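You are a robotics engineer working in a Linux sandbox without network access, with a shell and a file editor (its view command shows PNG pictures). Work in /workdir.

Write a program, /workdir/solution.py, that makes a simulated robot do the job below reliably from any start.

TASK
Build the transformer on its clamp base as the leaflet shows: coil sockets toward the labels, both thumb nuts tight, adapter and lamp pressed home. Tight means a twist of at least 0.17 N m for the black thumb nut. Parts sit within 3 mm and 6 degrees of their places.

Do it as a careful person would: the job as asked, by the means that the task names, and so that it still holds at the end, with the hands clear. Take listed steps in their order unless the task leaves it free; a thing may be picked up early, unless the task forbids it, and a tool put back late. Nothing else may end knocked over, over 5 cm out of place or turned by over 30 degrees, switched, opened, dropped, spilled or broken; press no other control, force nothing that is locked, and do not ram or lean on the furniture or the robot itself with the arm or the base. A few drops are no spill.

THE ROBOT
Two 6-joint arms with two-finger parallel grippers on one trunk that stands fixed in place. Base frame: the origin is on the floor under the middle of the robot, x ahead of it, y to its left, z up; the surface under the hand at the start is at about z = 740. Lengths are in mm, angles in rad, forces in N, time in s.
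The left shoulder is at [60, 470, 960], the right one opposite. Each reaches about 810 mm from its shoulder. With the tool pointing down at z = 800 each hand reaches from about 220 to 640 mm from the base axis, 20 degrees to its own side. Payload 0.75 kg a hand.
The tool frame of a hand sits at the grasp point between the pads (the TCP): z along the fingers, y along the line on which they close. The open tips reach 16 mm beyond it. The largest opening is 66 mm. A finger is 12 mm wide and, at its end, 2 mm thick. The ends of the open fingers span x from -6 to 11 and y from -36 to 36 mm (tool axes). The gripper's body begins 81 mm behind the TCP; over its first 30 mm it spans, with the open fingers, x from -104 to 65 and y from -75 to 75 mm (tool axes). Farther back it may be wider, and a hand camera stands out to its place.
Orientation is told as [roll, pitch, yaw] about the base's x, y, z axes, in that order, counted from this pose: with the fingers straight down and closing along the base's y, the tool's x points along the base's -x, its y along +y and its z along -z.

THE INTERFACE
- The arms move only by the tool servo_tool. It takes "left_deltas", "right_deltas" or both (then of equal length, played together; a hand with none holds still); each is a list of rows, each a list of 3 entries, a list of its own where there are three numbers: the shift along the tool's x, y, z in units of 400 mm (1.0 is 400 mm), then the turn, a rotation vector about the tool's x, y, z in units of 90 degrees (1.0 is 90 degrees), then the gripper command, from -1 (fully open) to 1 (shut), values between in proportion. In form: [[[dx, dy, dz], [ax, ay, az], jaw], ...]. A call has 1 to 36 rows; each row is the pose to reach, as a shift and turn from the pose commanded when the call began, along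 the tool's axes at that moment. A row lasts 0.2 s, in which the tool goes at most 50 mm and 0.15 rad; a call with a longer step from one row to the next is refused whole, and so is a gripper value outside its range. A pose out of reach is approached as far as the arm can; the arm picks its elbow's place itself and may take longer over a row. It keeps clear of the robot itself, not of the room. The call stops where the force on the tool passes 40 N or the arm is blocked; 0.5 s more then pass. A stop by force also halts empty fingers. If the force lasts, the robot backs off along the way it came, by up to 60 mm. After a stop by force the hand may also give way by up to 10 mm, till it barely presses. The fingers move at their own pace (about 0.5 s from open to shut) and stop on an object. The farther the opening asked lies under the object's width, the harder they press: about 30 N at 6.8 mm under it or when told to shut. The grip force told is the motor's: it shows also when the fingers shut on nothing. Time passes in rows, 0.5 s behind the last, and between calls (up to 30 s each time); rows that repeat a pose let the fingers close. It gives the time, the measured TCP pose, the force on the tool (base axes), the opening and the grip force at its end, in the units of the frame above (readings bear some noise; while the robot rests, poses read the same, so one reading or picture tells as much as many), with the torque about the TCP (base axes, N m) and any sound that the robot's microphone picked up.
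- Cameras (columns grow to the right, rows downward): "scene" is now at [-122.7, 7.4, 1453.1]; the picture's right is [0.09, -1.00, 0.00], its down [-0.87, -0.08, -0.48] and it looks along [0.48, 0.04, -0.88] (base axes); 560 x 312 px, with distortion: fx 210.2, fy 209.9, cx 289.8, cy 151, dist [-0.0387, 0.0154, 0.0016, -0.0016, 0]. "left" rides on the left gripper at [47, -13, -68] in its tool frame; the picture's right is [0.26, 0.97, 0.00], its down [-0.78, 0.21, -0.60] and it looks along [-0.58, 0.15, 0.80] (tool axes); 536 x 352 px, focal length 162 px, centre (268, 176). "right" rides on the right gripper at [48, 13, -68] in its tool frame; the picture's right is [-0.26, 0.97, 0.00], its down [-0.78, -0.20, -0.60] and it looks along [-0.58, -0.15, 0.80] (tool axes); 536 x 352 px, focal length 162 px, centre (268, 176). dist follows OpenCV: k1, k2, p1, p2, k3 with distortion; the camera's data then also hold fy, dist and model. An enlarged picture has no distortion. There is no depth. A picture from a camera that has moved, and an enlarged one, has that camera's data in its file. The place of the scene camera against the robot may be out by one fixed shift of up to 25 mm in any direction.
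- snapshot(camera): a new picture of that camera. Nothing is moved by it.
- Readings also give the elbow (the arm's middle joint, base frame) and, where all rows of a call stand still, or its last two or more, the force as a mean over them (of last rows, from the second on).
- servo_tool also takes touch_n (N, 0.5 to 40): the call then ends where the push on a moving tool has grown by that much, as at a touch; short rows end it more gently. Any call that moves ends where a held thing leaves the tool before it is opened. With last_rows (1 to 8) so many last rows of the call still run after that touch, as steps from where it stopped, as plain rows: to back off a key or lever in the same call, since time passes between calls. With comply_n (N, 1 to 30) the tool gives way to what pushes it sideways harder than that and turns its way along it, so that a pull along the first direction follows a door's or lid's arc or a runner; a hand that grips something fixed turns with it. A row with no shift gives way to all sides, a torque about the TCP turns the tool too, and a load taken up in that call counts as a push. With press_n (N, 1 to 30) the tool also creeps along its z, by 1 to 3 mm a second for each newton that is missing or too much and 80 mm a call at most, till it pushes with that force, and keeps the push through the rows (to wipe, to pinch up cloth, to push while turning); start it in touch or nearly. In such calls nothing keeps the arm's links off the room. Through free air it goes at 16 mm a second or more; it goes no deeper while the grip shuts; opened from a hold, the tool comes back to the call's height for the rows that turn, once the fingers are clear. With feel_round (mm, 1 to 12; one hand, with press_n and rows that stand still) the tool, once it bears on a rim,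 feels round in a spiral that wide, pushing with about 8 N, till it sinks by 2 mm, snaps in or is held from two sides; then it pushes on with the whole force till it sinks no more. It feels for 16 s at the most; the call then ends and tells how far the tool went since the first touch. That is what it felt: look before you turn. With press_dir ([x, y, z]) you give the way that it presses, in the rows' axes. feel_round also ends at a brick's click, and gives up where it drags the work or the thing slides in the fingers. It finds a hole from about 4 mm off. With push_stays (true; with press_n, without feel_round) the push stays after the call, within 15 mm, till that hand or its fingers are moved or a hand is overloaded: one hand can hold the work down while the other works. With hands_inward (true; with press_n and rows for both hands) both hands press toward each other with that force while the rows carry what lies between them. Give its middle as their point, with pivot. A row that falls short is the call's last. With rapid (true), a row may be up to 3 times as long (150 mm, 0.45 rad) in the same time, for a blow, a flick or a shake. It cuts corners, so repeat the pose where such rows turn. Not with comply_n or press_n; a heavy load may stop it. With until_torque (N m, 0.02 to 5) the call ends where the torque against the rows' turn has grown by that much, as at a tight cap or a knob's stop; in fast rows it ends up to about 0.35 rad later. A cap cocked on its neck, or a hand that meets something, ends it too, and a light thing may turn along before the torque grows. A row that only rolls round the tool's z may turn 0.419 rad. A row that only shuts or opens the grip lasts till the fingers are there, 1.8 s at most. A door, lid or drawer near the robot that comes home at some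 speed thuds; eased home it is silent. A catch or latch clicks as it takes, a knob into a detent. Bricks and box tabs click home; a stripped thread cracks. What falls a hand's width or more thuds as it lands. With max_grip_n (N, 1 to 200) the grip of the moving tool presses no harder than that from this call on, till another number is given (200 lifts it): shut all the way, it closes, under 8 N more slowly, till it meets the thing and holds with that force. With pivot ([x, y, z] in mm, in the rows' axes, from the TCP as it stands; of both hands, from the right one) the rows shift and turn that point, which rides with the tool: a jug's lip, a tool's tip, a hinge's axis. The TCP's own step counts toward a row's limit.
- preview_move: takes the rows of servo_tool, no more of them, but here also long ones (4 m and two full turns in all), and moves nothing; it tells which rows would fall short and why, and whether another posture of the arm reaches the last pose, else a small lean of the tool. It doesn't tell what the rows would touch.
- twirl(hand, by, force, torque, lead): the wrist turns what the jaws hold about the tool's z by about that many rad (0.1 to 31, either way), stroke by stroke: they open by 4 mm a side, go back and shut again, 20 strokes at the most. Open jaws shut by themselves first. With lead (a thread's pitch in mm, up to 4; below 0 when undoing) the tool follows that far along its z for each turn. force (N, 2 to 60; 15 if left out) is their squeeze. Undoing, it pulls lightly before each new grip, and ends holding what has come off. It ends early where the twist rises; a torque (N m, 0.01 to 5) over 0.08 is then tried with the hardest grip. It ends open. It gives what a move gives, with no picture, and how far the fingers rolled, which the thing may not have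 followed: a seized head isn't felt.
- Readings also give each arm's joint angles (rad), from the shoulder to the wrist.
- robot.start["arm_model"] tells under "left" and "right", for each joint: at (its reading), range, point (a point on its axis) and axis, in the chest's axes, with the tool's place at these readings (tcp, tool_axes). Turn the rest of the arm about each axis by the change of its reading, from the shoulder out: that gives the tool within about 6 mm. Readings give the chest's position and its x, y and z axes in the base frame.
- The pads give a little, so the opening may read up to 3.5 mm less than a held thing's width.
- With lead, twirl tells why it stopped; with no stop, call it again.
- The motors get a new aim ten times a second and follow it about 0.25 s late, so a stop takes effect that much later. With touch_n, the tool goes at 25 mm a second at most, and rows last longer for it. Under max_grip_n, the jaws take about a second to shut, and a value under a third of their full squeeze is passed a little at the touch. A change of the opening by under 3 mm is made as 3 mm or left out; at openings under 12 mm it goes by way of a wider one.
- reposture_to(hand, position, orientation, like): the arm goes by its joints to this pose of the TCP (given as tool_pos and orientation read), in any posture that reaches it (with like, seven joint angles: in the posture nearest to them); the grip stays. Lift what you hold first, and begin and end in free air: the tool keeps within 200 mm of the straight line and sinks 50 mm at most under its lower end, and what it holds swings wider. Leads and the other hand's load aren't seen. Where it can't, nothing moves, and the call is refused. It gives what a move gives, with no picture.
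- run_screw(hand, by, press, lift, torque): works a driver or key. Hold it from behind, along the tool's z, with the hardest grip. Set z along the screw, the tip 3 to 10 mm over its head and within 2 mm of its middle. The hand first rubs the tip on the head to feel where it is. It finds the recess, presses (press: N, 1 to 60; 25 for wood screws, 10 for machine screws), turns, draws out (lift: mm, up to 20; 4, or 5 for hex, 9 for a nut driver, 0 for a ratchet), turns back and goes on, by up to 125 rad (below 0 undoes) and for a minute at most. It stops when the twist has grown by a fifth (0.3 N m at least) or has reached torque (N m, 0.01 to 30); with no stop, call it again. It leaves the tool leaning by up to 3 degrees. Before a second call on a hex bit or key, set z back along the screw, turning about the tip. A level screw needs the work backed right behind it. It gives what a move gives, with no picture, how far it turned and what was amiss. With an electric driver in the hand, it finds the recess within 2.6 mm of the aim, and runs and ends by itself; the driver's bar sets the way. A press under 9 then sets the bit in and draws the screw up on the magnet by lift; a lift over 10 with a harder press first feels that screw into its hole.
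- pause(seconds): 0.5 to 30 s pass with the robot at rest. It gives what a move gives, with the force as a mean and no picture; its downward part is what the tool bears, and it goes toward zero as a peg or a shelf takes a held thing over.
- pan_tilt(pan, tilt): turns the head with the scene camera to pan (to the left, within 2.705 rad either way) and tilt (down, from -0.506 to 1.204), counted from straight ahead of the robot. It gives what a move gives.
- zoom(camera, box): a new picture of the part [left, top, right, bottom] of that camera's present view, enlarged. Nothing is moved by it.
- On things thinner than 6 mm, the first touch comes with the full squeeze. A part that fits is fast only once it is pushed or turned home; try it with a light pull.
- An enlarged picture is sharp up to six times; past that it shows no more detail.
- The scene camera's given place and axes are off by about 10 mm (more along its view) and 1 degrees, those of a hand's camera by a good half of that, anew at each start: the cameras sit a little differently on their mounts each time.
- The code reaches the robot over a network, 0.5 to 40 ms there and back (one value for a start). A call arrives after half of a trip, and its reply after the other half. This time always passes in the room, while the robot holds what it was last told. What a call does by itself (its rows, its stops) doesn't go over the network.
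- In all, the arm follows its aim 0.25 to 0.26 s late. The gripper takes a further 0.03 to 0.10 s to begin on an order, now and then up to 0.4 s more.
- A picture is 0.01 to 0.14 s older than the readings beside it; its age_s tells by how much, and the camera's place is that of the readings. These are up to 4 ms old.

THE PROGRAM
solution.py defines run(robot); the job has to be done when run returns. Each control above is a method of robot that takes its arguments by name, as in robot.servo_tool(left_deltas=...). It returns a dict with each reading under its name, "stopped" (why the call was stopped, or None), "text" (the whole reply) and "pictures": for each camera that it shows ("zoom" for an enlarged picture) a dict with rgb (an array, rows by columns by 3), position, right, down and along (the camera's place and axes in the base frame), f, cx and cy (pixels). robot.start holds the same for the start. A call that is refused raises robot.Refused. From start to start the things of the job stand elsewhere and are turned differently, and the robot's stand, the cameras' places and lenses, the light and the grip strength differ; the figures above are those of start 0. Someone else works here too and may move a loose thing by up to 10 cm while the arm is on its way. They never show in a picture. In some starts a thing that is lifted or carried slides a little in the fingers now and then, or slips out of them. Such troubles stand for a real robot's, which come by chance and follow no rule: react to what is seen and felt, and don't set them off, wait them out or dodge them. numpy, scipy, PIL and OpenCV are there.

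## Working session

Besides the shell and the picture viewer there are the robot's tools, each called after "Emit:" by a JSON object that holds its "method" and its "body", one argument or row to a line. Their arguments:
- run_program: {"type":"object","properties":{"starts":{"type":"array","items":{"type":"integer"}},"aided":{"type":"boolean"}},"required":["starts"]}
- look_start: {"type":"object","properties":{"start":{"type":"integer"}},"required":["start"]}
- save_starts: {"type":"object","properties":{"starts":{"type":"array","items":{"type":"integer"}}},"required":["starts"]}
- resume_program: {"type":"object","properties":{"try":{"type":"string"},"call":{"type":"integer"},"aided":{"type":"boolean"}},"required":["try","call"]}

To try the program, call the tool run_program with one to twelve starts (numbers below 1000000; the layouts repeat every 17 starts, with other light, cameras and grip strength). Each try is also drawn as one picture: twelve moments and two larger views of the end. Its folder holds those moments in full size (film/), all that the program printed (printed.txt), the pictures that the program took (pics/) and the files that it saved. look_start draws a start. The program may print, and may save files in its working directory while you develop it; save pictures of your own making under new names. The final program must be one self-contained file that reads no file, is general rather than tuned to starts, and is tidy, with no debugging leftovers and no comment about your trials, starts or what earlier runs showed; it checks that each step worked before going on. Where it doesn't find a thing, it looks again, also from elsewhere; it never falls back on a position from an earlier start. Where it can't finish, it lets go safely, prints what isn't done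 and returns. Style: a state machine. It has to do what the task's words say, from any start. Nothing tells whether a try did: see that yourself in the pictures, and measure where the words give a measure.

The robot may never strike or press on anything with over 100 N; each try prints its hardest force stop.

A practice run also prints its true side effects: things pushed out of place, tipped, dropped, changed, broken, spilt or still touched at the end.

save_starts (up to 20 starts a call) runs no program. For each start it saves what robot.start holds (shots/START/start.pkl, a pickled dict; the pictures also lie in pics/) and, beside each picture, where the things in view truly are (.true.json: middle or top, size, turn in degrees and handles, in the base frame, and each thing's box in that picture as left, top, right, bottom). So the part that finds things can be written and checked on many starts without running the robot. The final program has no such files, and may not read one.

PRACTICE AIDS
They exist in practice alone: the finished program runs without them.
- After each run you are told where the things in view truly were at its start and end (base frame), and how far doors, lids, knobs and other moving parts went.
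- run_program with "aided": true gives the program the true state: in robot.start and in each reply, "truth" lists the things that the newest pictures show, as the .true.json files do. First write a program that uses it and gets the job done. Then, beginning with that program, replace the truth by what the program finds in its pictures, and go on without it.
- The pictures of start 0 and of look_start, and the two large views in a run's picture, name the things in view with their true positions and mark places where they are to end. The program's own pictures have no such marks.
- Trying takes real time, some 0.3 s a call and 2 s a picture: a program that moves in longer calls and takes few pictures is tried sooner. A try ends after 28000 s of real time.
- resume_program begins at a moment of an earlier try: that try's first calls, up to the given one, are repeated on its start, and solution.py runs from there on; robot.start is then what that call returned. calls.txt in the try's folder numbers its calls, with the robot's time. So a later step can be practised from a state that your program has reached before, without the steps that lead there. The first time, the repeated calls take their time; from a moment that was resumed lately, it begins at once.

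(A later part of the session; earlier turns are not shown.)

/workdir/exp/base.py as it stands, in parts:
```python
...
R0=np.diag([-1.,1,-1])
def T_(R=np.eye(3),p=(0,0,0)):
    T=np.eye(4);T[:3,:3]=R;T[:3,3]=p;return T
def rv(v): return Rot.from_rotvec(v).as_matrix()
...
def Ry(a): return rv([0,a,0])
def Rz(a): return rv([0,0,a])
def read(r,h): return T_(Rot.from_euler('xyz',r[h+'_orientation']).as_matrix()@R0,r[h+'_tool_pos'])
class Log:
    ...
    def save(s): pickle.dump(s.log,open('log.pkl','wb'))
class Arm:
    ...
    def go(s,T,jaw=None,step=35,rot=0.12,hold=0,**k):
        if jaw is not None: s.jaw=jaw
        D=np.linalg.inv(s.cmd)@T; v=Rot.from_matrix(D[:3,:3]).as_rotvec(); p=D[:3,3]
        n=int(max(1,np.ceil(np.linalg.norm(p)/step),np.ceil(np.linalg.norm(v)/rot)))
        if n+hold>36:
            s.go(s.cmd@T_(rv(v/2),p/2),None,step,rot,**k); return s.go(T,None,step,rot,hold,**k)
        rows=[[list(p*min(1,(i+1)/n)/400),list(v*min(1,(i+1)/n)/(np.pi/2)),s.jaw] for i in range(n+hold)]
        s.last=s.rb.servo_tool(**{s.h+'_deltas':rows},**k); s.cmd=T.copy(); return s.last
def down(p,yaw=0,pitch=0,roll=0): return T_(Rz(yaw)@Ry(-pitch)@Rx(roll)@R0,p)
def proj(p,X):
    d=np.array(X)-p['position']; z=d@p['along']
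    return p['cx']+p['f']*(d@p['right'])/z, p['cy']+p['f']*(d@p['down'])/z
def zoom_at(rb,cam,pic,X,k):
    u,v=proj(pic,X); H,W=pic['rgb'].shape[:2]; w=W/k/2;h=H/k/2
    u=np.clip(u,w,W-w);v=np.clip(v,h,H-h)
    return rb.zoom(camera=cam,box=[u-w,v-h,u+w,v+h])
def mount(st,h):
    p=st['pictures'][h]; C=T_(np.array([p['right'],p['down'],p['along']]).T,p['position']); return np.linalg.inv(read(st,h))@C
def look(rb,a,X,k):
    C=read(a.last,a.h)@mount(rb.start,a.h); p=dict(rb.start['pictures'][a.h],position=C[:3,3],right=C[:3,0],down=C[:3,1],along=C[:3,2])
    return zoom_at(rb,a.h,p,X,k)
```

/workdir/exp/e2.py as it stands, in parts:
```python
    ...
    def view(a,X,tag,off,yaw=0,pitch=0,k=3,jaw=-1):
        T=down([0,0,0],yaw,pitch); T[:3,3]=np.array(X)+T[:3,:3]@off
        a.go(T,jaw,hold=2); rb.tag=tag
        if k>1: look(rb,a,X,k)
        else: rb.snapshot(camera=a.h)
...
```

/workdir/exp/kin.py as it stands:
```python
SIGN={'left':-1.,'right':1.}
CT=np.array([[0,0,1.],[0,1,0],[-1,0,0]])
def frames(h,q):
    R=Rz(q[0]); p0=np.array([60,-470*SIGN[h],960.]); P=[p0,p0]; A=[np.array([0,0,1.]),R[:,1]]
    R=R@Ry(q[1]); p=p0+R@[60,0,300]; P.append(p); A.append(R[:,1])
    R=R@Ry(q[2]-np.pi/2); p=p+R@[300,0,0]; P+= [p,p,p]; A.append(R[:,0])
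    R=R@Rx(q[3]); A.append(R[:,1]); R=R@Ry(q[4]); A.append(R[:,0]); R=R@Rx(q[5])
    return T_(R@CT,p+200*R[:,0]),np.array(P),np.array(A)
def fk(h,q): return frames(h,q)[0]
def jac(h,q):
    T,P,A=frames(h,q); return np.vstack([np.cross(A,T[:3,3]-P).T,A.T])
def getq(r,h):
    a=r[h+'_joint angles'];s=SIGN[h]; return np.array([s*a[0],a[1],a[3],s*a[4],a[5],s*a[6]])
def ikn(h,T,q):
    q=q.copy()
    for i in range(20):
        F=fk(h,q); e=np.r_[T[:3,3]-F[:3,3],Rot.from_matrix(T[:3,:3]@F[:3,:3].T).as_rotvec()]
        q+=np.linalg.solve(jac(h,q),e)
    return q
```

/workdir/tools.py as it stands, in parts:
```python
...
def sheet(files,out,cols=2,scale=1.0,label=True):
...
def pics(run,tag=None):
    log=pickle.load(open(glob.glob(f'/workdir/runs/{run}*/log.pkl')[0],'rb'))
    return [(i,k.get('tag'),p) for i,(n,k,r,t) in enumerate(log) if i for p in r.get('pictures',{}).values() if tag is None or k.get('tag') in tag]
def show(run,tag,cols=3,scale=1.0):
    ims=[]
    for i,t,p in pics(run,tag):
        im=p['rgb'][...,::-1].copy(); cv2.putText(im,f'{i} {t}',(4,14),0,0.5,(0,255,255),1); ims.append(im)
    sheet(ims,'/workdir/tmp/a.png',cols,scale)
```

View /workdir/tmp/a.png

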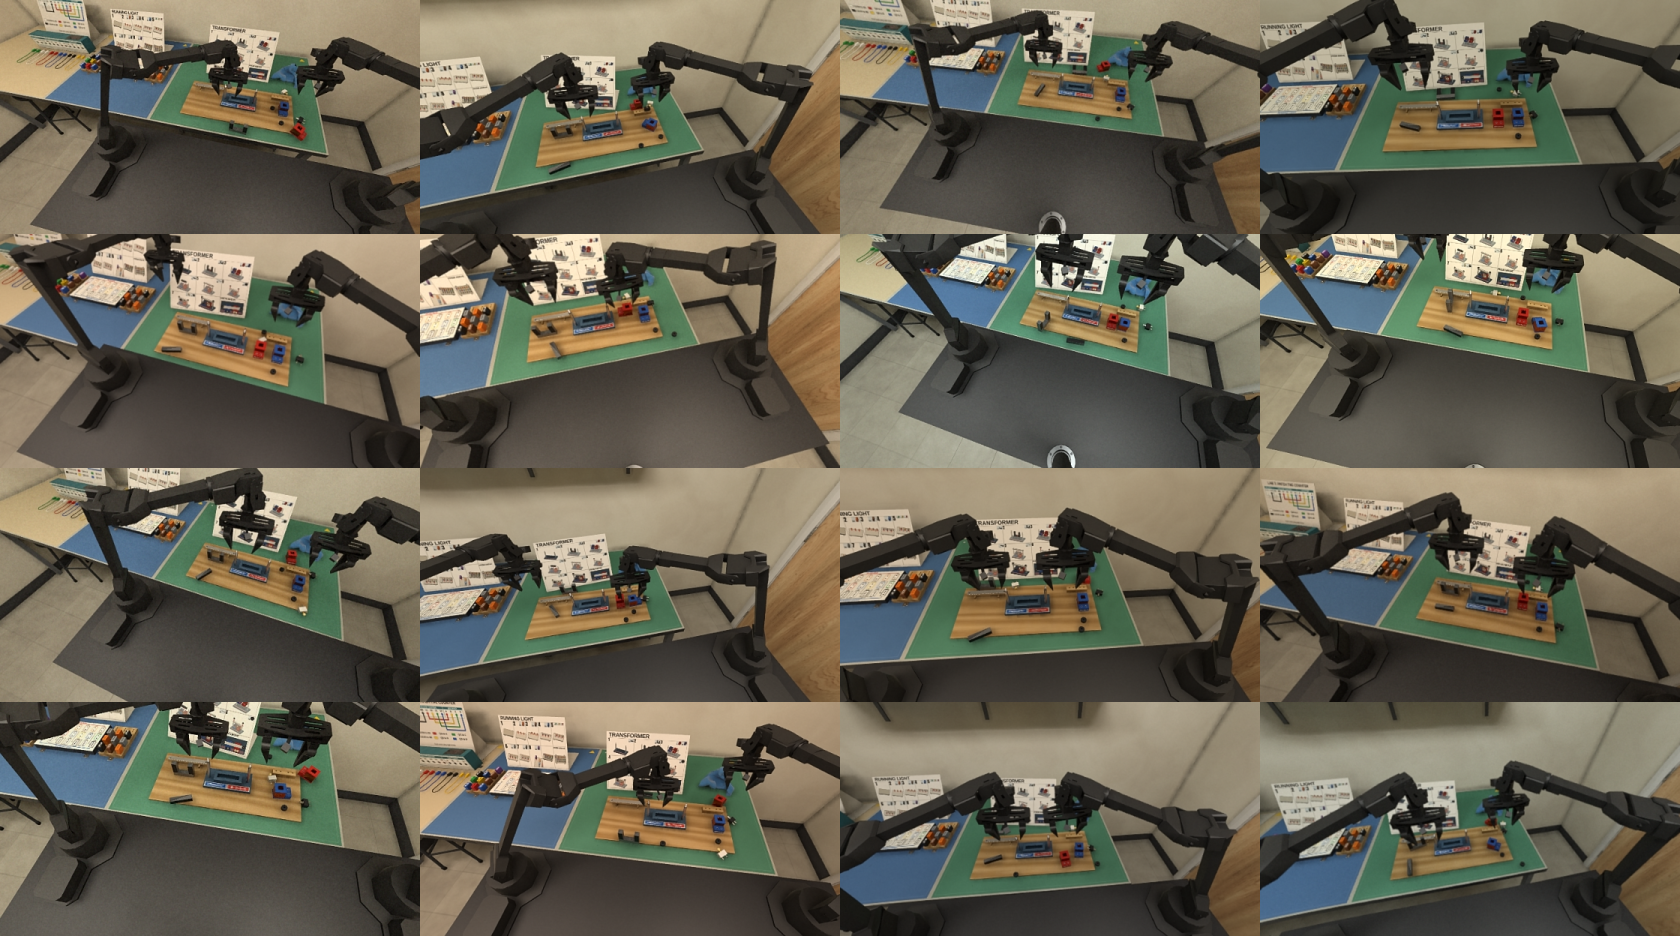

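```bash
cd /workdir; cat > src/a_geom.py <<'E'
import itertools

import cv2
import numpy as np
from scipy.spatial import ConvexHull
from scipy.spatial.transform import Rotation

DEG = np.pi / 180
UP = np.array([0.0, 0.0, 1.0])


# ---------------------------------------------------------------------------
# Poses: 4 x 4 matrices in mm. A small change of a pose is a 6-vector
# (shift, rotation vector) along the pose's own axes.
# ---------------------------------------------------------------------------

def pose(position=(0, 0, 0), rotation=None):
    T = np.eye(4)
    T[:3, 3] = position
    if rotation is not None:
        T[:3, :3] = rotation
    return T


def turn(vector):
    return cv2.Rodrigues(np.asarray(vector, float))[0]


def turn_of(R):
    return Rotation.from_matrix(R[:3, :3]).as_rotvec()


def rot_x(a):
    return turn((a, 0, 0))


def rot_y(a):
    return turn((0, a, 0))


def rot_z(a):
    return turn((0, 0, a))


def inv(T):
    return pose(-T[:3, :3].T @ T[:3, 3], T[:3, :3].T)


def apply(T, points):
    return np.asarray(points, float) @ T[:3, :3].T + T[:3, 3]


def nudge(T, change):
    return T @ pose(change[:3], turn(change[3:]))


def change_between(A, B):
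    D = inv(A) @ B
    return np.r_[D[:3, 3], turn_of(D)]


def shifted(T, shift):
    return pose(T[:3, 3] + shift, T[:3, :3])


def adjoint(T):
    """Carries a small change from the frame T into the frame in which T is given."""
    R, p = T[:3, :3], T[:3, 3]
    A = np.zeros((6, 6))
    A[:3, :3] = A[3:, 3:] = R
    A[:3, 3:] = np.cross(p, R.T).T
    return A


def spread(shift, angle, axes=np.eye(3)):
    """Covariance of a pose from deviations (mm, degrees) along the rows of axes."""
    A = np.kron(np.eye(2), axes[:3, :3])
    return A.T @ np.diag(np.r_[np.ones(3) * shift, np.ones(3) * angle * DEG] ** 2) @ A


def unit(v):
    return v / np.maximum(np.linalg.norm(v, axis=-1, keepdims=True), 1e-9)


def norm(v):
    return float(np.linalg.norm(v))


def ramp(x, zero, one):
    return np.clip((x - zero) / (one - zero), 0, 1)


# ---------------------------------------------------------------------------
# Shapes: unions of convex solids, with sample points along their edges
# ---------------------------------------------------------------------------

class Solid:
    def __init__(self, corners, paint=None, rounding=0.0, smooth=False):
        self.corners = np.array(corners, float)
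        self.paint, self.rounding, self.smooth = paint, rounding, smooth
        planes = ConvexHull(self.corners).equations
        _, first = np.unique(np.round(planes, 4) + 0.0, axis=0, return_index=True)
        self.planes = planes[first]
        self.middle = (self.corners.min(0) + self.corners.max(0)) / 2
        self.radius = np.linalg.norm(self.corners - self.middle, axis=1).max()

    def gap(self, points):
        """Distance of points outside the solid's faces, negative inside."""
        return (points @ self.planes[:, :3].T + self.planes[:, 3]).max(-1)

    def edges(self):
        on = np.abs(self.corners @ self.planes[:, :3].T + self.planes[:, 3]) < 1e-4
        for i, j in zip(*np.nonzero(np.triu(on.T.astype(int) @ on, 1) >= 2)):
            ends = self.corners[on[:, i] & on[:, j]]
            yield ends[0], ends[-1], self.planes[i, :3], self.planes[j, :3]

    def hides(self, eye, points, margin):
        """Which points lie behind the solid, grown by margin, as seen from eye."""
        at_eye = self.planes[:, :3] @ eye + self.planes[:, 3] - margin
        rate = (points - eye) @ self.planes[:, :3].T
        t = -at_eye / np.where(np.abs(rate) < 1e-9, 1e-9, rate)
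        enter = np.where(rate < 0, t, 0).max(1)
        leave = np.where(rate >= 0, t, 1).min(1)
        return np.maximum(enter, 0) < np.minimum(leave, 1)


def box(x, y, z, paint=None, rounding=0.0):
    return Solid(list(itertools.product(x, y, z)), paint, rounding)


def circle(x, y, z, radius, n=24):
    a = np.arange(n) * 2 * np.pi / n
    return np.c_[x + radius * np.cos(a), y + radius * np.sin(a), np.full(n, float(z))]


def lathe(x, y, profile, paint, n=20):
    return Solid(np.vstack([circle(x, y, z, r, n) for z, r in profile]), paint, smooth=True)


def frame(outer, inner, z, paint):
    """Four boxes around a rectangular hole; outer and inner are half sizes."""
    (X, Y), (x, y) = outer, inner
    return [box((-X, X), (y, Y), z, paint), box((-X, X), (-Y, -y), z, paint),
            box((x, X), (-y, y), z, paint), box((-X, -x), (-y, y), z, paint)]


def rectangle(x, y, z):
    return np.array([(x[0], y[0], z), (x[1], y[0], z), (x[1], y[1], z), (x[0], y[1], z)], float)


def along(a, b, step):
    n = max(1, int(norm(b - a) / step + 0.37))
    return a + np.outer((np.arange(n) + 0.5) / n, b - a)


class Shape:
    """Solids and marks. A mark is (outline, normal, paint inside, paint outside)."""

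    def __init__(self, solids, marks=(), step=1.5):
        self.solids, self.marks = solids, marks
        self.corners = np.vstack([s.corners for s in solids])
        self.middle = (self.corners.min(0) + self.corners.max(0)) / 2
        self.radius = np.linalg.norm(self.corners - self.middle, axis=1).max()
        rows = [row for solid in solids if solid.paint for row in self._solid_edges(solid, step)]
        for outline, normal, inside, outside in marks:
            normal = np.array(normal, float)
            for a, b in zip(outline, np.roll(outline, -1, 0)):
                out = np.cross(unit(b - a), normal)
                out *= np.sign(out @ (a - outline.mean(0)))
                rows += [(p, unit(b - a), normal, normal, out, 0, False, inside, outside)
                         for p in along(a, b, step)]
        if rows:
            (self.point, self.tangent, self.face1, self.face2, self.out, self.rounding,
             self.smooth, self.inside, self.outside) = map(np.array, zip(*rows))

    def _solid_edges(self, solid, step):
        others = [s for s in self.solids if s is not solid]
        for a, b, n1, n2 in solid.edges():
            points, out = along(a, b, step), unit(n1 + n2)
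            free = np.ones(len(points), bool)
            for side in (unit(n1 - n2), unit(n2 - n1), out):
                for other in others:
                    free &= other.gap(points + 0.2 * side + 0.05 * out) > 0
            smooth = solid.smooth and n1 @ n2 > 0.6
            for p in points[free]:
                yield p, unit(b - a), n1, n2, out, solid.rounding, smooth, solid.paint, ""

    def gap(self, points):
        return np.min([s.gap(points) for s in self.solids], axis=0)

    def hides(self, eye, points, margin):
        rays, hidden = unit(points - eye), np.zeros(len(points), bool)
        for solid in self.solids:
            to = solid.middle - eye
            near = (to @ to - (rays @ to) ** 2 < (solid.radius + abs(margin) + 1) ** 2) & ~hidden
            if near.any():
                hidden[near] = solid.hides(eye, points[near], margin)
        return hidden
E
cat > src/c_vision.py <<'E'


# ---------------------------------------------------------------------------
# Pictures, and fitting a shape's edges to one
# ---------------------------------------------------------------------------

WOOD_RGB = np.array([160.0, 120.0, 72.0])
PAINTS = {
    "red": lambda r, g, b: ramp(r / g, 1.7, 2.3) * ramp(r, 25, 45),
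    "blue": lambda r, g, b: ramp(b / g, 1.3, 1.55) * ramp(b / r, 1.7, 2.2) * ramp(b, 25, 45),
    "navy": lambda r, g, b: ramp(b / r, 0.9, 1.2) * ramp(b / g, 0.9, 1.02) * ramp(g, 130, 100),
    "copper": lambda r, g, b: ramp(r / g, 1.3, 1.7) * ramp(g, 80, 55),
    "black": lambda r, g, b: ramp(g, 80, 55) * ramp(r / b, 1.9, 1.5) * ramp(g / r, 1.4, 1.2),
    "iron": lambda r, g, b: np.maximum(
        ramp(np.maximum(r, g), 68, 48) * ramp(r / g, 1.9, 1.5) * ramp(b / g, 1.4, 1.2),
        ramp(np.maximum(r, g) / b, 1.45, 1.25) * ramp(g / r, 1.2, 1.1) * ramp(b / r, 1.25, 1.1)
        * ramp(g, 150, 120)),
    "white": lambda r, g, b: ramp(r / b, 1.75, 1.45) * ramp(g / r, 1.2, 1.08) * ramp(r, 70, 110),
    "bulb": lambda r, g, b: ramp(r / b, 1.3, 1.5) * ramp(r / g, 1.27, 1.17) * ramp(g / r, 1.1, 1.0),
    "wood": lambda r, g, b: (ramp(r / b, 1.5, 1.8) * ramp(r / g, 1.08, 1.2) * ramp(r / g, 1.9, 1.6)
                             * ramp(r, 45, 70)),
    "mat": lambda r, g, b: ramp(g / r, 1.1, 1.3) * ramp(g / b, 1.05, 1.2) * ramp(g, 35, 55),
    "steel": lambda r, g, b: np.full_like(r, 0.6),
}


class View:
    """One picture, with colours scaled so that the board looks like WOOD_RGB."""

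    def __init__(self, picture, gain=1.0):
        self.f, self.centre = picture["f"], np.array([picture["cx"], picture["cy"]]) - 0.5
        self.rgb = cv2.GaussianBlur((picture["rgb"] * gain).astype(np.float32), (0, 0), 0.7)
        self.tone = np.sqrt(self.rgb + 8)
        self.size = np.array(self.rgb.shape[1::-1])
        axes = np.array([picture["right"], picture["down"], picture["along"]]).T
        self.told = pose(picture["position"], Rotation.from_matrix(axes).as_matrix())
        self._paints = {}

    def paint(self, name):
        if name not in self._paints:
            self._paints[name] = PAINTS[name](*cv2.split(self.rgb + 4)).astype(np.float32)
        return self._paints[name]

    def project(self, points):
        return self.f * points[..., :2] / np.maximum(points[..., 2:], 1e-3) + self.centre

    def rays(self, pixels):
        xy = (np.asarray(pixels, float) - self.centre) / self.f
        return np.concatenate([xy, np.ones_like(xy[..., :1])], -1)

    def holds(self, pixels, border=0):
        return ((pixels >= border) & (pixels <= self.size - 1 - border)).all(-1)


def sample(image, pixels):
    pixels = np.ascontiguousarray(pixels, np.float32)
    return cv2.remap(image, pixels, None, cv2.INTER_LINEAR, borderMode=cv2.BORDER_REPLICATE)


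class Outline:
    """The visible edge points of a shape at the pose T in the camera's frame.

    blockers lists (shape, pose in the camera's frame, margin) of what may hide them."""

    def __init__(self, view, shape, T, blockers=(), spacing=3.0):
        eye = inv(T)[:3, 3]
        sight = unit(eye - shape.point)
        front1, front2 = (shape.face1 * sight).sum(1), (shape.face2 * sight).sum(1)
        rim = front1 * front2 < 0
        crease = (front1 > 0.08) & (front2 > 0.08) & ~shape.smooth
        out = unit(np.cross(shape.tangent, sight))
        out *= np.where((out * shape.out).sum(1) < 0, -1, 1)[:, None]
        bulge = np.where(rim[:, None], out, shape.out) - shape.face1 - shape.face2
        local = shape.point + shape.rounding[:, None] * bulge
        seen = apply(T, local)
        pixel = view.project(seen)
        index = np.flatnonzero((rim | crease) & (seen[:, 2] > 10) & view.holds(pixel, 3)
                               & (np.abs((shape.tangent * sight).sum(1)) < 0.97))
        run = unit(view.project(apply(T, local[index] + 0.1 * shape.tangent[index])) - pixel[index])
        cell = np.c_[pixel[index] / spacing, 4 * shape.out[index]].round()
        keep = np.sort(np.unique(cell, axis=0, return_index=True)[1])
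        keep = keep[~shape.hides(eye, shape.point[index[keep]] + 0.1 * shape.out[index[keep]], -0.05)]
        self.unblocked = len(keep)
        for other, place, margin in blockers:
            back = inv(place)
            keep = keep[~other.hides(back[:3, 3], apply(back, seen[index[keep]]), margin)]
        self.index = index = index[keep]
        self.local, self.seen, self.pixel, self.run = local[index], seen[index], pixel[index], run[keep]
        self.rim, self.inside, self.outside = rim[index], shape.inside[index], shape.outside[index]
        across = self.run[:, ::-1] * (1, -1)
        outward = view.project(apply(T, self.local + 0.1 * out[index])) - self.pixel
        self.across = across * np.where((across * outward).sum(1) < 0, -1, 1)[:, None]
        self.sharp = self.rim | (self.outside != "")
        self.slope = self.slope_along(view, T, self.across)

    def __len__(self):
        return len(self.index)

    def slope_along(self, view, T, way):
        """How far each point moves along way in the picture for a change of the pose."""
        depth = self.seen[:, 2:]
        g = np.c_[way, -(way * self.seen[:, :2] / depth).sum(1)] * view.f / depth @ T[:3, :3]
        return np.c_[g, np.cross(self.local, g)]

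    def evidence(self, view, reach):
        """For each point and each offset across its edge, how well the picture shows that edge."""
        offsets = np.arange(-reach - 3, reach + 4)
        line = self.pixel[:, None] + offsets[:, None] * self.across[:, None]
        tone = sum(sample(view.tone, line + k * self.run[:, None]) for k in (-1.5, 0, 1.5)) / 3
        step = np.linalg.norm(tone[:, 4:-2] - tone[:, 2:-4], axis=2)
        colour = np.ones_like(step)
        for name in set(self.inside) - {"steel"}:
            mine = self.inside == name
            paint = sample(view.paint(name), line[mine])
            inner, outer = np.maximum(paint[:, :-6], paint[:, 1:-5]), paint[:, 6:]
            apart = np.where(self.sharp[mine, None], 1 - 0.5 * outer, 0.2 + 0.8 * outer)
            colour[mine] = (0.1 + 0.9 * inner) * apart
        for name in set(self.outside) - {""}:
            mine = self.outside == name
            paint = sample(view.paint(name), line[mine])
            colour[mine] *= 0.3 + 0.7 * np.maximum(paint[:, 6:], paint[:, 5:-1])
        colour[self.inside == "steel"] *= 0.6
        return step, colour * view.holds(line[:, 3:-3], 1)


class Fit:
    """Fits the pose T of a shape in the camera's frame, given its covariance beforehand."""

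    PIXEL_ERROR = 1.6

    def __init__(self, view, shape, T, covariance, blockers=(), search=True):
        self.view, self.shape, self.blockers = view, shape, blockers
        self.expected, self.T = T, T
        self.covariance, self.firmness = covariance, np.linalg.inv(covariance)
        self.count, self.support, self.visible = 0, 0.0, 0.0
        self.information, self.pull = np.zeros((6, 6)), np.zeros(6)
        if search:
            self._search()
        for reach, widths in ((9, (4, 3, 2)), (6, (2, 1.5, 1.1)), (4, (1.1, 0.9, 0.8))):
            if not self._refine(reach, widths):
                break

    def _search(self):
        """Coarse to fine random search for the pose that puts the edges on likely pixels."""
        random, scatter = np.random.default_rng(0), self.covariance * 1.5
        for _ in range(4):
            edge = Outline(self.view, self.shape, self.T, self.blockers, spacing=7)
            if len(edge) < 8:
                return
            doubt = np.sqrt(np.percentile(np.einsum("ij,jk,ik->i", edge.slope, scatter, edge.slope), 75))
            if doubt < 1.5:
                return
            reach = int(min(3 * doubt + 4, 120))
            step, colour = edge.evidence(self.view, reach)
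            score = (ramp(step, 0.25, 1.4) * colour * np.where(edge.sharp, 1, 0.4)[:, None]).astype(np.float32)
            blur = max(1.0, doubt / 4)
            score = cv2.dilate(score, np.ones((1, 2 * int(blur / 1.5) + 1), np.uint8))
            score = cv2.GaussianBlur(score, (0, 1), blur, borderType=cv2.BORDER_REPLICATE)
            offset, mean = change_between(self.expected, self.T), np.zeros(6)
            rows = np.arange(len(edge))
            for count in (2500, 600, 600):
                tries = mean + random.standard_normal((count, 6)) @ np.linalg.cholesky(scatter).T
                tries[0] = mean
                at = np.clip(tries @ edge.slope.T + reach + 0.5, 0, 2 * reach).astype(int)
                cost = np.einsum("ij,jk,ik->i", tries + offset, self.firmness, tries + offset)
                mean = tries[np.argmax(score[rows, at].mean(1) - 0.003 * cost)]
                scatter = scatter * 0.3
            scatter = scatter * 0.16 / 0.3 ** 3
            self.T = nudge(self.T, mean)

    def _refine(self, reach, widths):
        edge = Outline(self.view, self.shape, self.T, self.blockers)
        if len(edge) < 8:
            self.count, self.support = 0, 0.0
            return False
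        step, colour = edge.evidence(self.view, reach + 1)
        before, at, after = step[:, :-2], step[:, 1:-1], step[:, 2:]
        strength = (at >= before) * (at > after) * ramp(at, 0.25, 1.2) * colour[:, 1:-1]
        bend = np.minimum(before - 2 * at + after, -1e-6)
        place = np.arange(-reach, reach + 1) + np.clip(0.5 * (before - after) / bend, -0.5, 0.5)
        trust = np.where(edge.sharp, 1, 0.35) / self.PIXEL_ERROR ** 2
        offset, move = change_between(self.expected, self.T), np.zeros(6)
        for width in np.repeat(widths, 2):
            likely = strength * np.exp(-0.5 * ((place - (edge.slope @ move)[:, None]) / width) ** 2)
            total = likely.sum(1)
            found = (likely * place).sum(1) / (total + 1e-9)
            weight = total / (total + 0.15)
            weighted = edge.slope.T * weight * trust / max(1, width)
            self.information = weighted @ edge.slope
            move = np.linalg.solve(self.information + self.firmness, weighted @ found - self.firmness @ offset)
        self.T = nudge(self.T, move)
        self.pull = (self.information + self.firmness) @ change_between(self.expected, self.T)
        self.edge, self.weight, self.miss = edge, weight, found - edge.slope @ move
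        self.count = float(weight.sum())
        self.support = float(np.average(weight, weights=trust))
        self.visible = len(edge) / edge.unblocked
        return True
E
cat > tmp/shapes0.py <<'E'
DIM=dict(
 base=dict(ph=12,px=80,py=0,pr=6,ps=100,sr=3,ox=58,oy=23,oz=30,ix=46,iy=11,cy=0,lx=97,l0=-49,l1=-31,bx0=-93,bx1=-4,rx0=4,rx1=93,b0=-46,b1=-34),
 coil=dict(h=11,ft=3,w=21,bx=21,by=-48,bz=0,b0=-23,sx=9.5,sy=-36,r1=2.4,r2=3.6),
 adapter=dict(h=11,pl=15,pr=2,px=9.5,nr=4.8,nh=14,cr=6,ch=3),
 lamp=dict(h=11,pl=15,pr=2,px=9.5,cr=4.7,ch=6,br=6,bz=23),
 nut=dict(r=12.3,hr=3.2),
 bar=dict(hx=80,hr=4,w=11),
 core=dict(i=25,b=-15))
def mk(name,**ch):
    d=type('D',(),dict(DIM.get(name,{}),**ch))
    if name=='base':
        S=[box((-100,100),(-52,52),(0,d.ph),'navy',1.0)]
        fr=frame((d.ox,d.oy),(d.ix,d.iy),(d.ph,d.oz),'navy')
        S+=[Solid(s.corners+[0,d.cy,0],'navy') for s in fr]
        for s in (-1,1): S+=[lathe(s*d.px,d.py,[(d.ph,d.pr),(d.ps,d.pr)],'steel'),lathe(s*d.px,d.py,[(d.ps,d.sr),(127,d.sr),(128,d.sr-1)],'steel')]
        M=[(rectangle((-d.lx,d.lx),(d.l0,d.l1),d.ph),UP,'white','navy'),(rectangle((d.bx0,d.bx1),(d.b0,d.b1),d.ph),UP,'blue','white'),(rectangle((d.rx0,d.rx1),(d.b0,d.b1),d.ph),UP,'red','white')]
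        return Shape(S,M,2.0)
    if name=='coil':
        S=frame((23,23),(d.h,d.h),(22-d.ft,22),'blue')+frame((23,23),(d.h,d.h),(-22,-22+d.ft),'blue')+frame((d.w,d.w),(d.h,d.h),(-22+d.ft,22-d.ft),'copper')+[box((-d.bx,d.bx),(d.by,d.b0),(-22,d.bz),'blue',0.7)]
        M=[m for s in(-1,1) for m in [(circle(s*d.sx,d.sy,d.bz,d.r1,16),UP,'black','white'),(circle(s*d.sx,d.sy,d.bz,d.r2,16),UP,'white','blue')]]
        return Shape(S,M)
    if name in('adapter','lamp'):
        S=[box((-17,17),(-8.5,8.5),(-d.h,d.h),'black' if name=='adapter' else 'white',1.2)]
        S+=[lathe(s*d.px,0,[(-d.h-d.pl,0.8),(-d.h-d.pl+1.5,d.pr),(-d.h,d.pr)],'steel',12) for s in(-1,1)]
        S+=[lathe(0,0,[(d.h,d.cr),(d.h+d.ch,d.cr)],'steel')]
        if name=='adapter': S+=[lathe(0,0,[(d.h+d.ch,d.nr),(d.h+d.nh,d.nr)],'steel')]
        else: S+=[lathe(0,0,[(d.bz+d.br*np.sin(a),d.br*np.cos(a)) for a in np.linspace(-1.2,1.2,6)],'bulb',12)]
        return Shape(S,(),1.0)
    if name=='nut':
        return Shape([lathe(0,0,[(-7.5,d.r),(7.5,d.r)],'black',24)],[(circle(0,0,s*7.5,d.hr,16),s*UP,'steel','black') for s in(-1,1)],1.0)
    if name=='bar':
        return Shape([box((-92,92),(-d.w,d.w),(-5,5),'white',0.5)],[(circle(s*d.hx,0,5,d.hr,16),UP,'steel','white') for s in(-1,1)])
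    if name=='core':
        return Shape([box((-45,45),(-10,10),(-35,d.b),'iron'),box((-45,-d.i),(-10,10),(d.b,35),'iron'),box((d.i,45),(-10,10),(d.b,35),'iron')])
    if name=='yoke': return Shape([box((-45,45),(-10,10),(-10,10),'iron',0.5)])
    if name=='board': return Shape([box((-310,310),(-135,135),(-9,0),'wood',0.5)],(),4)
E
cat >> tools.py <<'E'
def draw(view,fits,scale=1.5,label=''):
    im=cv2.resize(np.clip(view.rgb,0,255).astype(np.uint8)[...,::-1],None,fx=scale,fy=scale,interpolation=cv2.INTER_CUBIC).copy()
    for f in fits:
        if not hasattr(f,'edge'): continue
        P=view.project(f.edge.local@f.T[:3,:3].T+f.T[:3,3])
        for p,w in zip(P,f.weight):
            x,y=((p+.5)*scale-.5).round().astype(int)
            cv2.rectangle(im,(x,y),(x+1,y+1),(0,255,0) if w>.5 else (255,0,255),-1)
    cv2.putText(im,label,(4,14),0,0.5,(0,255,255),1)
    return im
E
cat > tmp/an3.py <<'E'
import sys,time; sys.path.insert(0,'/workdir')
for f in ('src/a_geom.py','src/c_vision.py','tmp/shapes0.py'): exec(open(f).read())
from tools import *
np.set_printoptions(precision=2,suppress=True,linewidth=200)
Tb=pose((445,-30,749),rot_z(-np.pi/2)); sh=mk('base'); ims=[]
for i,t,p in pics('006',['scene','base']):
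    if i not in(6,35,37): continue
    v=View(p); T=inv(v.told)@Tb
    A=adjoint(inv(T)); C=A@spread(12,2.5)@A.T
    t0=time.time(); f=Fit(v,sh,T,C); print(i,f.support,f.count,change_between(v.told,Tb@inv(f.T))*[1,1,1,57,57,57],time.time()-t0)
    ims.append(draw(v,[f],1.5))
sheet(ims,'tmp/a.png',2)
E
rm -f tmp/a.png; python3 tmp/an3.py
```

```text
6 0.5213856980622588 648.9449827245505 [ 4.58 -4.89 -2.01  0.15 -1.78  0.3 ] 0.1548173427581787
35 0.5523743257115992 553.5861811293656 [ 3.34 -5.78  8.26 -2.09 -1.28  0.41] 0.12920904159545898
37 0.475698098404923 593.617355281795 [11.92 -0.22  5.59 -0.65  0.17 -1.2 ] 0.1439681053161621
```

View /workdir/tmp/a.png

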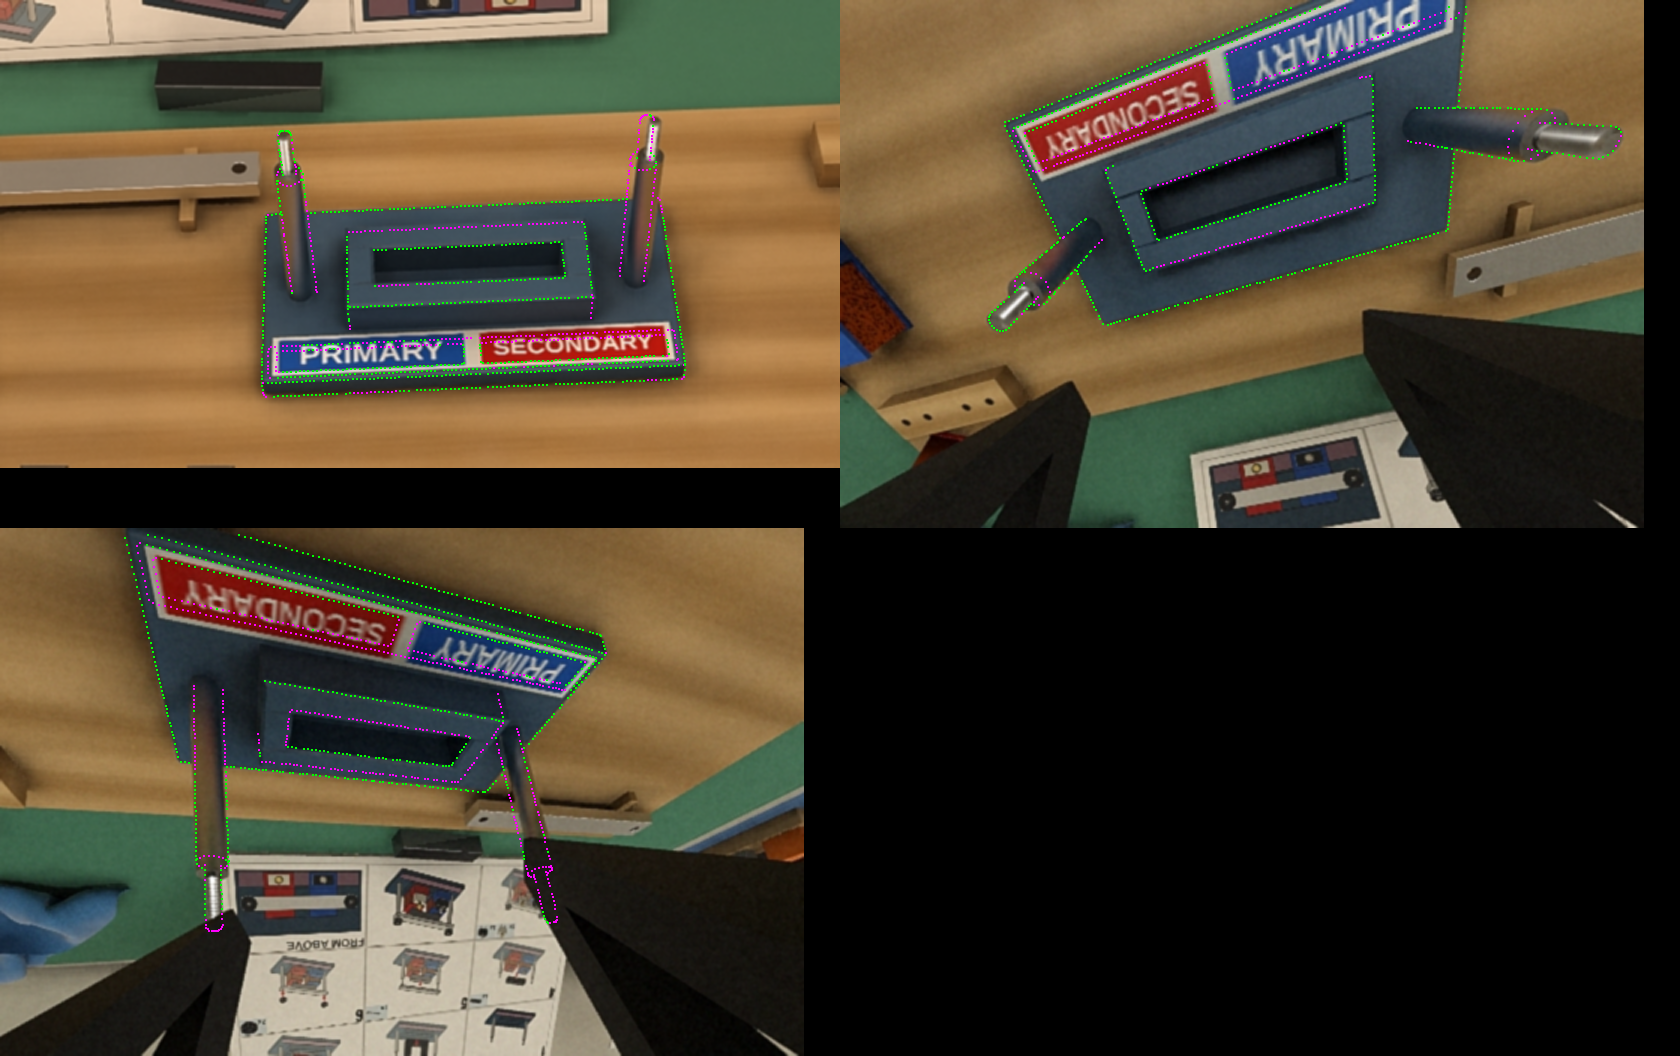

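```bash
cd /workdir; cat >> exp/kin.py <<'E'
L1=np.hypot(60,300);A0=np.arctan2(60,300)
def ik(h,T,flip=False):
    w=T[:3,3]-200*T[:3,2]-[60,-470*SIGN[h],960]; q1=np.arctan2(w[1],w[0]); r=np.hypot(w[0],w[1])
    c=(r*r+w[2]**2-L1**2-9e4)/(600*L1)
    if abs(c)>0.93: return None
    g=np.arccos(c); a=np.arctan2(r,w[2])-np.arctan2(300*np.sin(g),L1+300*c); q2=a-A0;q3=g+A0
    M=(Rz(q1)@Ry(q2+q3-np.pi/2)).T@T[:3,:3]@CT.T
    s=-1 if flip else 1
    q=np.array([q1,q2,q3,np.arctan2(s*M[1,0],-s*M[2,0]),s*np.arccos(M[0,0]),np.arctan2(s*M[0,1],s*M[0,2])])
    return q if (q>[-3,-1.7,.1,-2.9,-1.7,-2.9]).all() and (q<[3,1.15,3,2.9,2.1,2.9]).all() else None
def repost(a,T,q):
    s=SIGN[a.h]
    a.last=a.rb.reposture_to(hand=a.h,position=list(T[:3,3]),orientation=list(Rot.from_matrix(T[:3,:3]@R0).as_euler('xyz')),like=[s*q[0],q[1],0,q[2],s*q[3],q[4],s*q[5]]); a.cmd=T.copy()
E
cat > exp/e3.py <<'E'
def run(robot):
    rb=Log(robot); L=Arm(rb,'left'); R=Arm(rb,'right')
    th={t['name']:t for t in robot.start['truth']}; B=np.array(th['clamp base']['centre'])-[0,0,30]
    park={'right':down([280,-350,1030]),'left':down([280,350,1030])}
    R.go(park['right']); L.go(park['left'])
    rb.pan_tilt(pan=np.arctan2(B[1],B[0]+170),tilt=0.88)
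    p=rb.snapshot(camera='scene')['pictures']['scene']
    rb.tag='scene'
    zoom_at(rb,'scene',p,B,2.2)
    for X in ([0,0,10],[0,200,-20],[0,-200,-20],[150,200,-20],[150,-200,-20],[150,0,-20]): zoom_at(rb,'scene',p,B+X,4.5)
    rng=np.random.default_rng(int(B[0]+B[1]))
    for a in (L,R):
        rb.tag='fing'
        for j in (1,0,-1):
            a.go(down([B[0]-130,B[1]-SIGN[a.h]*160,900]),j,hold=4); look(rb,a,a.cmd[:3,3],1.5)
        rb.tag='cal'; n=0; M=mount(rb.start,a.h); q=getq(a.last,a.h)
        while n<16:
            lean=rng.uniform(0,1.0); az=rng.uniform(-1.4,1.4)+SIGN[a.h]*0.6
            Rr=rv(lean*np.array([np.sin(az),-np.cos(az),0]))@Rz(rng.uniform(-2.5,2.5))@R0
            P=B+[rng.uniform(-130,20),rng.uniform(-130,130),rng.uniform(125,170)]
            T=T_(Rr,P); C=T@M; d=C[:3,:3].T@(B-C[:3,3])
            if d[2]<0 or abs(d[0]/d[2])>0.6 or not -0.75<d[1]/d[2]<-0.25: continue
            if min((T@[x,y,-81,1])[2] for x in(-104,65) for y in(-75,75))<905: continue
            q2=ik(a.h,T)
            if q2 is None or q2[4]<0.35 or np.abs(q2-q).max()>2.2: continue
            path=[fk(a.h,q+(q2-q)*t) for t in np.linspace(0,1,20)]
            if min(t[2,3] for t in path[2:])<903: continue
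            try: repost(a,T,q2)
            except rb.Refused as e: print(e); continue
            q=q2; n+=1; rb.pause(seconds=0.5); a.last=rb.log[-1][2]; look(rb,a,B,1.4)
            if n%4==0:
                rb.tag='cal2'
                for dz in (15,-15):
                    T2=a.cmd.copy(); T2[:3,3]+=[0,dz,dz]; a.go(T2,hold=2); look(rb,a,B,1.4)
                rb.tag='cal'
        repost(a,park[a.h],ik(a.h,park[a.h]))
    if B[1]==70:
        rb.tag='grip'; X=np.array([350,40,1030]); los=X-p['position']; los/=np.linalg.norm(los)
        z=np.cross(los,[0,0,1]); z/=np.linalg.norm(z); y=np.cross(z,los)
        for k in (0,1,2):
            Rr=np.array([los,y,z]).T@Rz(k*np.pi/2); T=T_(Rr,X+z*90)
            q=ik('left',T); q=q if q is not None else ik('left',T,True)
            try: repost(L,T,q)
            except Exception as e: print(k,e); continue
            zoom_at(rb,'scene',p,X,4); zoom_at(rb,'scene',p,X+z*50,6)
    rb.save()
E
cat exp/base.py exp/kin.py exp/e3.py > solution.py
```

```text
(no output)
```

Emit:
{"method": "run_program", "body": {
  "starts": [7,10,3],
  "aided": true
}}

```text
start 7: the program ran to its end; ended at 137 s after 162 calls; force stops 0; side effects: none; picture: runs/007_start7/film.png
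truly, at the start (base frame, mm): horseshoe core middle [324.0, 245.0, 784.0], turned -14.0 degrees; iron yoke middle [273.0, 64.0, 750.0], turned 95.0 degrees; clamp bar middle [522.0, 265.0, 764.0], turned -90.0 degrees; blue coil middle [441.0, -156.0, 771.0], turned 86.0 degrees; red coil middle [432.0, -95.0, 771.0], turned -90.0 degrees; black thumb nut middle [569.0, -143.0, 756.0], turned 105.0 degrees; black thumb nut middle [345.0, -170.0, 756.0], turned 90.0 degrees; coax adapter middle [475.0, -288.0, 748.0], turned 170.0 degrees; white lamp module middle [602.0, -246.0, 748.0], turned 177.0 degrees; clamp base middle [445.0, 70.0, 813.0], turned -90.0 degrees; transformer kit board middle [435.0, 70.0, 754.0], turned -90.0 degrees
truly, at the end (base frame, mm): horseshoe core middle [324.0, 245.0, 784.0], turned -14.0 degrees; iron yoke middle [273.0, 64.0, 750.0], turned 95.0 degrees; clamp bar middle [522.0, 265.0, 764.0], turned -90.0 degrees; blue coil middle [441.0, -156.0, 771.0], turned 85.0 degrees; red coil middle [432.0, -95.0, 771.0], turned -90.0 degrees; black thumb nut middle [569.0, -143.0, 756.0], turned 105.0 degrees; black thumb nut middle [345.0, -170.0, 756.0], turned 90.0 degrees; coax adapter middle [475.0, -288.0, 748.0], turned 170.0 degrees; white lamp module middle [602.0, -246.0, 748.0], turned 177.0 degrees; clamp base middle [429.0, 69.0, 813.0], turned -100.0 degrees; transformer kit board middle [435.0, 70.0, 754.0], turned -90.0 degrees

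start 10: the program ran to its end; ended at 130 s after 153 calls; force stops 0; side effects: none; picture: runs/007_start10/film.png
truly, at the start (base frame, mm): horseshoe core middle [634.0, 253.0, 775.0], turned 89.0 degrees; iron yoke middle [490.0, 316.0, 759.0], turned 33.0 degrees; clamp bar middle [572.0, 315.0, 764.0], turned -90.0 degrees; blue coil middle [476.0, -127.0, 771.0], turned 2.0 degrees; red coil middle [482.0, -45.0, 771.0], turned -90.0 degrees; black thumb nut middle [365.0, -62.0, 756.0], turned 45.0 degrees; black thumb nut middle [407.0, -110.0, 756.0], turned -18.0 degrees; coax adapter middle [490.0, -188.0, 757.0], turned 165.0 degrees; white lamp module middle [633.0, -94.0, 754.0], turned -20.0 degrees; clamp base middle [495.0, 120.0, 813.0], turned -90.0 degrees; transformer kit board middle [485.0, 120.0, 754.0], turned -90.0 degrees; transformer leaflet middle [783.0, 199.0, 873.0], turned -84.0 degrees; orange resistor module middle [578.0, 648.0, 767.0], turned -90.0 degrees
truly, at the end (base frame, mm): horseshoe core middle [634.0, 253.0, 775.0], turned 89.0 degrees; iron yoke middle [490.0, 316.0, 759.0], turned 33.0 degrees; clamp bar middle [572.0, 315.0, 764.0], turned -90.0 degrees; blue coil middle [476.0, -127.0, 771.0], turned 2.0 degrees; red coil middle [482.0, -45.0, 771.0], turned -90.0 degrees; black thumb nut middle [365.0, -62.0, 756.0], turned 45.0 degrees; black thumb nut middle [407.0, -110.0, 756.0], turned -18.0 degrees; coax adapter middle [490.0, -188.0, 757.0], turned 165.0 degrees; white lamp module middle [633.0, -94.0, 754.0], turned -20.0 degrees; clamp base middle [495.0, 120.0, 813.0], turned -90.0 degrees; transformer kit board middle [485.0, 120.0, 754.0], turned -90.0 degrees

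start 3: the program ran to its end; ended at 130 s after 153 calls; force stops 0; side effects: none; picture: runs/007_start3/film.png
truly, at the start (base frame, mm): horseshoe core middle [613.0, -40.0, 750.0], turned -87.0 degrees; iron yoke middle [408.0, 176.0, 759.0], turned 161.0 degrees; clamp bar middle [522.0, 165.0, 764.0], turned -90.0 degrees; blue coil middle [432.0, -280.0, 771.0], turned -90.0 degrees; red coil middle [655.0, -188.0, 762.0], turned -157.0 degrees; black thumb nut middle [272.0, -159.0, 747.0], turned 11.0 degrees; black thumb nut middle [345.0, -270.0, 756.0], turned 90.0 degrees; coax adapter middle [370.0, -336.0, 757.0], turned -126.0 degrees; white lamp module middle [559.0, -206.0, 757.0], turned 77.0 degrees; clamp base middle [445.0, -30.0, 813.0], turned -90.0 degrees; transformer kit board middle [435.0, -30.0, 754.0], turned -90.0 degrees; transformer leaflet middle [752.0, 125.0, 873.0], turned -86.0 degrees; orange resistor module middle [528.0, 498.0, 767.0], turned -90.0 degrees
truly, at the end (base frame, mm): horseshoe core middle [613.0, -40.0, 750.0], turned -87.0 degrees; iron yoke middle [408.0, 176.0, 759.0], turned 161.0 degrees; clamp bar middle [522.0, 165.0, 764.0], turned -90.0 degrees; blue coil middle [432.0, -280.0, 771.0], turned -90.0 degrees; red coil middle [655.0, -188.0, 762.0], turned -157.0 degrees; black thumb nut middle [272.0, -159.0, 747.0], turned 11.0 degrees; black thumb nut middle [345.0, -270.0, 756.0], turned 90.0 degrees; coax adapter middle [370.0, -336.0, 757.0], turned -126.0 degrees; white lamp module middle [559.0, -206.0, 757.0], turned 77.0 degrees; orange resistor module middle [528.0, 498.0, 767.0], turned -90.0 degrees; brown resistor module middle [529.0, 543.0, 767.0],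 turned -90.0 degrees; link module middle [579.0, 498.0, 767.0], turned -90.0 degrees; transistor module middle [529.0, 588.0, 767.0], turned -90.0 degrees; clamp base middle [445.0, -30.0, 813.0], turned -90.0 degrees; transformer kit board middle [435.0, -30.0, 754.0], turned -90.0 degrees
```

```bash
cd /workdir; ls -la --time-style=full-iso runs/*/log.pkl runs/00[789]*/solution.py
```

```text
-rw-r--r-- 1 agent agent  1782357 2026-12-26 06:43:31.211193721 +0000 runs/005_start0/log.pkl
-rw-r--r-- 1 agent agent 18557739 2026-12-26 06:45:39.878718301 +0000 runs/006_start14/log.pkl
-rw-r--r-- 1 agent agent 36942213 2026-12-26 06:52:46.490733893 +0000 runs/007_start10/log.pkl
-rw-r--r-- 1 agent agent     6457 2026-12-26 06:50:20.266949270 +0000 runs/007_start10/solution.py
-rw-r--r-- 1 agent agent 36984389 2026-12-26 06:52:53.514734150 +0000 runs/007_start3/log.pkl
-rw-r--r-- 1 agent agent     6457 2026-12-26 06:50:21.536103234 +0000 runs/007_start3/solution.py
-rw-r--r-- 1 agent agent 40123492 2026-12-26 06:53:05.910734603 +0000 runs/007_start7/log.pkl
-rw-r--r-- 1 agent agent     6457 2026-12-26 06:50:24.041069055 +0000 runs/007_start7/solution.py
```

```bash
cd /workdir; rm -f tmp/a.png; python3 -c "
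from tools import *
show('007_start7',['grip'],2,1.4)
log=pickle.load(open('runs/007_start7/log.pkl','rb'))
last=None
for i,(n,k,r,t) in enumerate(log):
    for th in r.get('truth',[]):
        if th['name']=='clamp base' and th['centre']!=last: print(i,n,k.get('tag'),th); last=th['centre']
for i,(n,k,r,t) in enumerate(log[-10:]):
    if n=='reposture_to': print(k,r['stopped'],r['left_tool_pos'],r['left_joint angles'])
"
```

```text
0 start None {'name': 'clamp base', 'centre': [445.0, 70.0, 813.0], 'size': [200.0, 104.0, 128.0], 'yaw': -90.0, 'tilt': 0, 'foot_top_z': [749.0, 877.0]}
146 reposture_to cal {'name': 'clamp base', 'centre': [429.0, 69.0, 813.0], 'size': [200.0, 104.0, 128.0], 'yaw': -100.0, 'tilt': 0, 'foot_top_z': [749.0, 877.0]}
{'hand': 'right', 'position': [np.float64(280.0), np.float64(-350.0), np.float64(1030.0)], 'orientation': [np.float64(0.0), np.float64(0.0), np.float64(0.0)], 'like': [np.float64(0.49934672168013006), np.float64(-0.3538377295668027), 0, np.float64(2.032191232260308), np.float64(0.0), np.float64(1.4632391508962879), np.float64(0.49934672168013006)], 'tag': 'cal'} None [279.6, 350.3, 1025.8] [0.497, -0.342, 0.0, 2.037, 0.002, 1.463, 0.494]
{'hand': 'left', 'position': [np.float64(355.5808965450781), np.float64(-49.82679774851789), np.float64(1030.0)], 'orientation': [np.float64(1.5707963267948966), np.float64(-0.7679228880367515), np.float64(-3.079542882572203)], 'like': [np.float64(0.846695760300892), np.float64(0.4462453309214276), 0, np.float64(1.7462587916603696), np.float64(-0.9290407293303977), np.float64(-0.8748012859231309), np.float64(-0.09376375146497289)], 'tag': 'grip'} None [355.5, -47.6, 1019.9] [0.846, 0.452, 0.0, 1.759, -0.929, -0.862, -0.094]
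{'hand': 'left', 'position': [np.float64(355.5808965450781), np.float64(-49.82679774851789), np.float64(1030.0)], 'orientation': [np.float64(1.5707963267948966), np.float64(0.8028734387581449), np.float64(-3.079542882572203)], 'like': [np.float64(0.846695760300892), np.float64(0.4462453309214276), 0, np.float64(1.7462587916603696), np.float64(2.2125519242593956), np.float64(0.8748012859231309), np.float64(1.4770325753299238)], 'tag': 'grip'} None [355.1, -50.9, 1025.5] [0.848, 0.456, 0.0, 1.742, 2.206, 0.869, 1.47]
{'hand': 'left', 'position': [np.float64(355.5808965450781), np.float64(-49.82679774851789), np.float64(1030.0)], 'orientation': [np.float64(-1.5707963267948966), np.float64(0.7679228880367517), np.float64(0.062049771017589794)], 'like': [np.float64(0.846695760300892), np.float64(0.4462453309214276), 0, np.float64(1.7462587916603696), np.float64(2.2125519242593956), np.float64(0.8748012859231309), np.float64(-0.0937637514649727)], 'tag': 'grip'} None [355.2, -50.4, 1024.7] [0.848, 0.456, 0.0, 1.744, 2.208, 0.871, -0.086]
```

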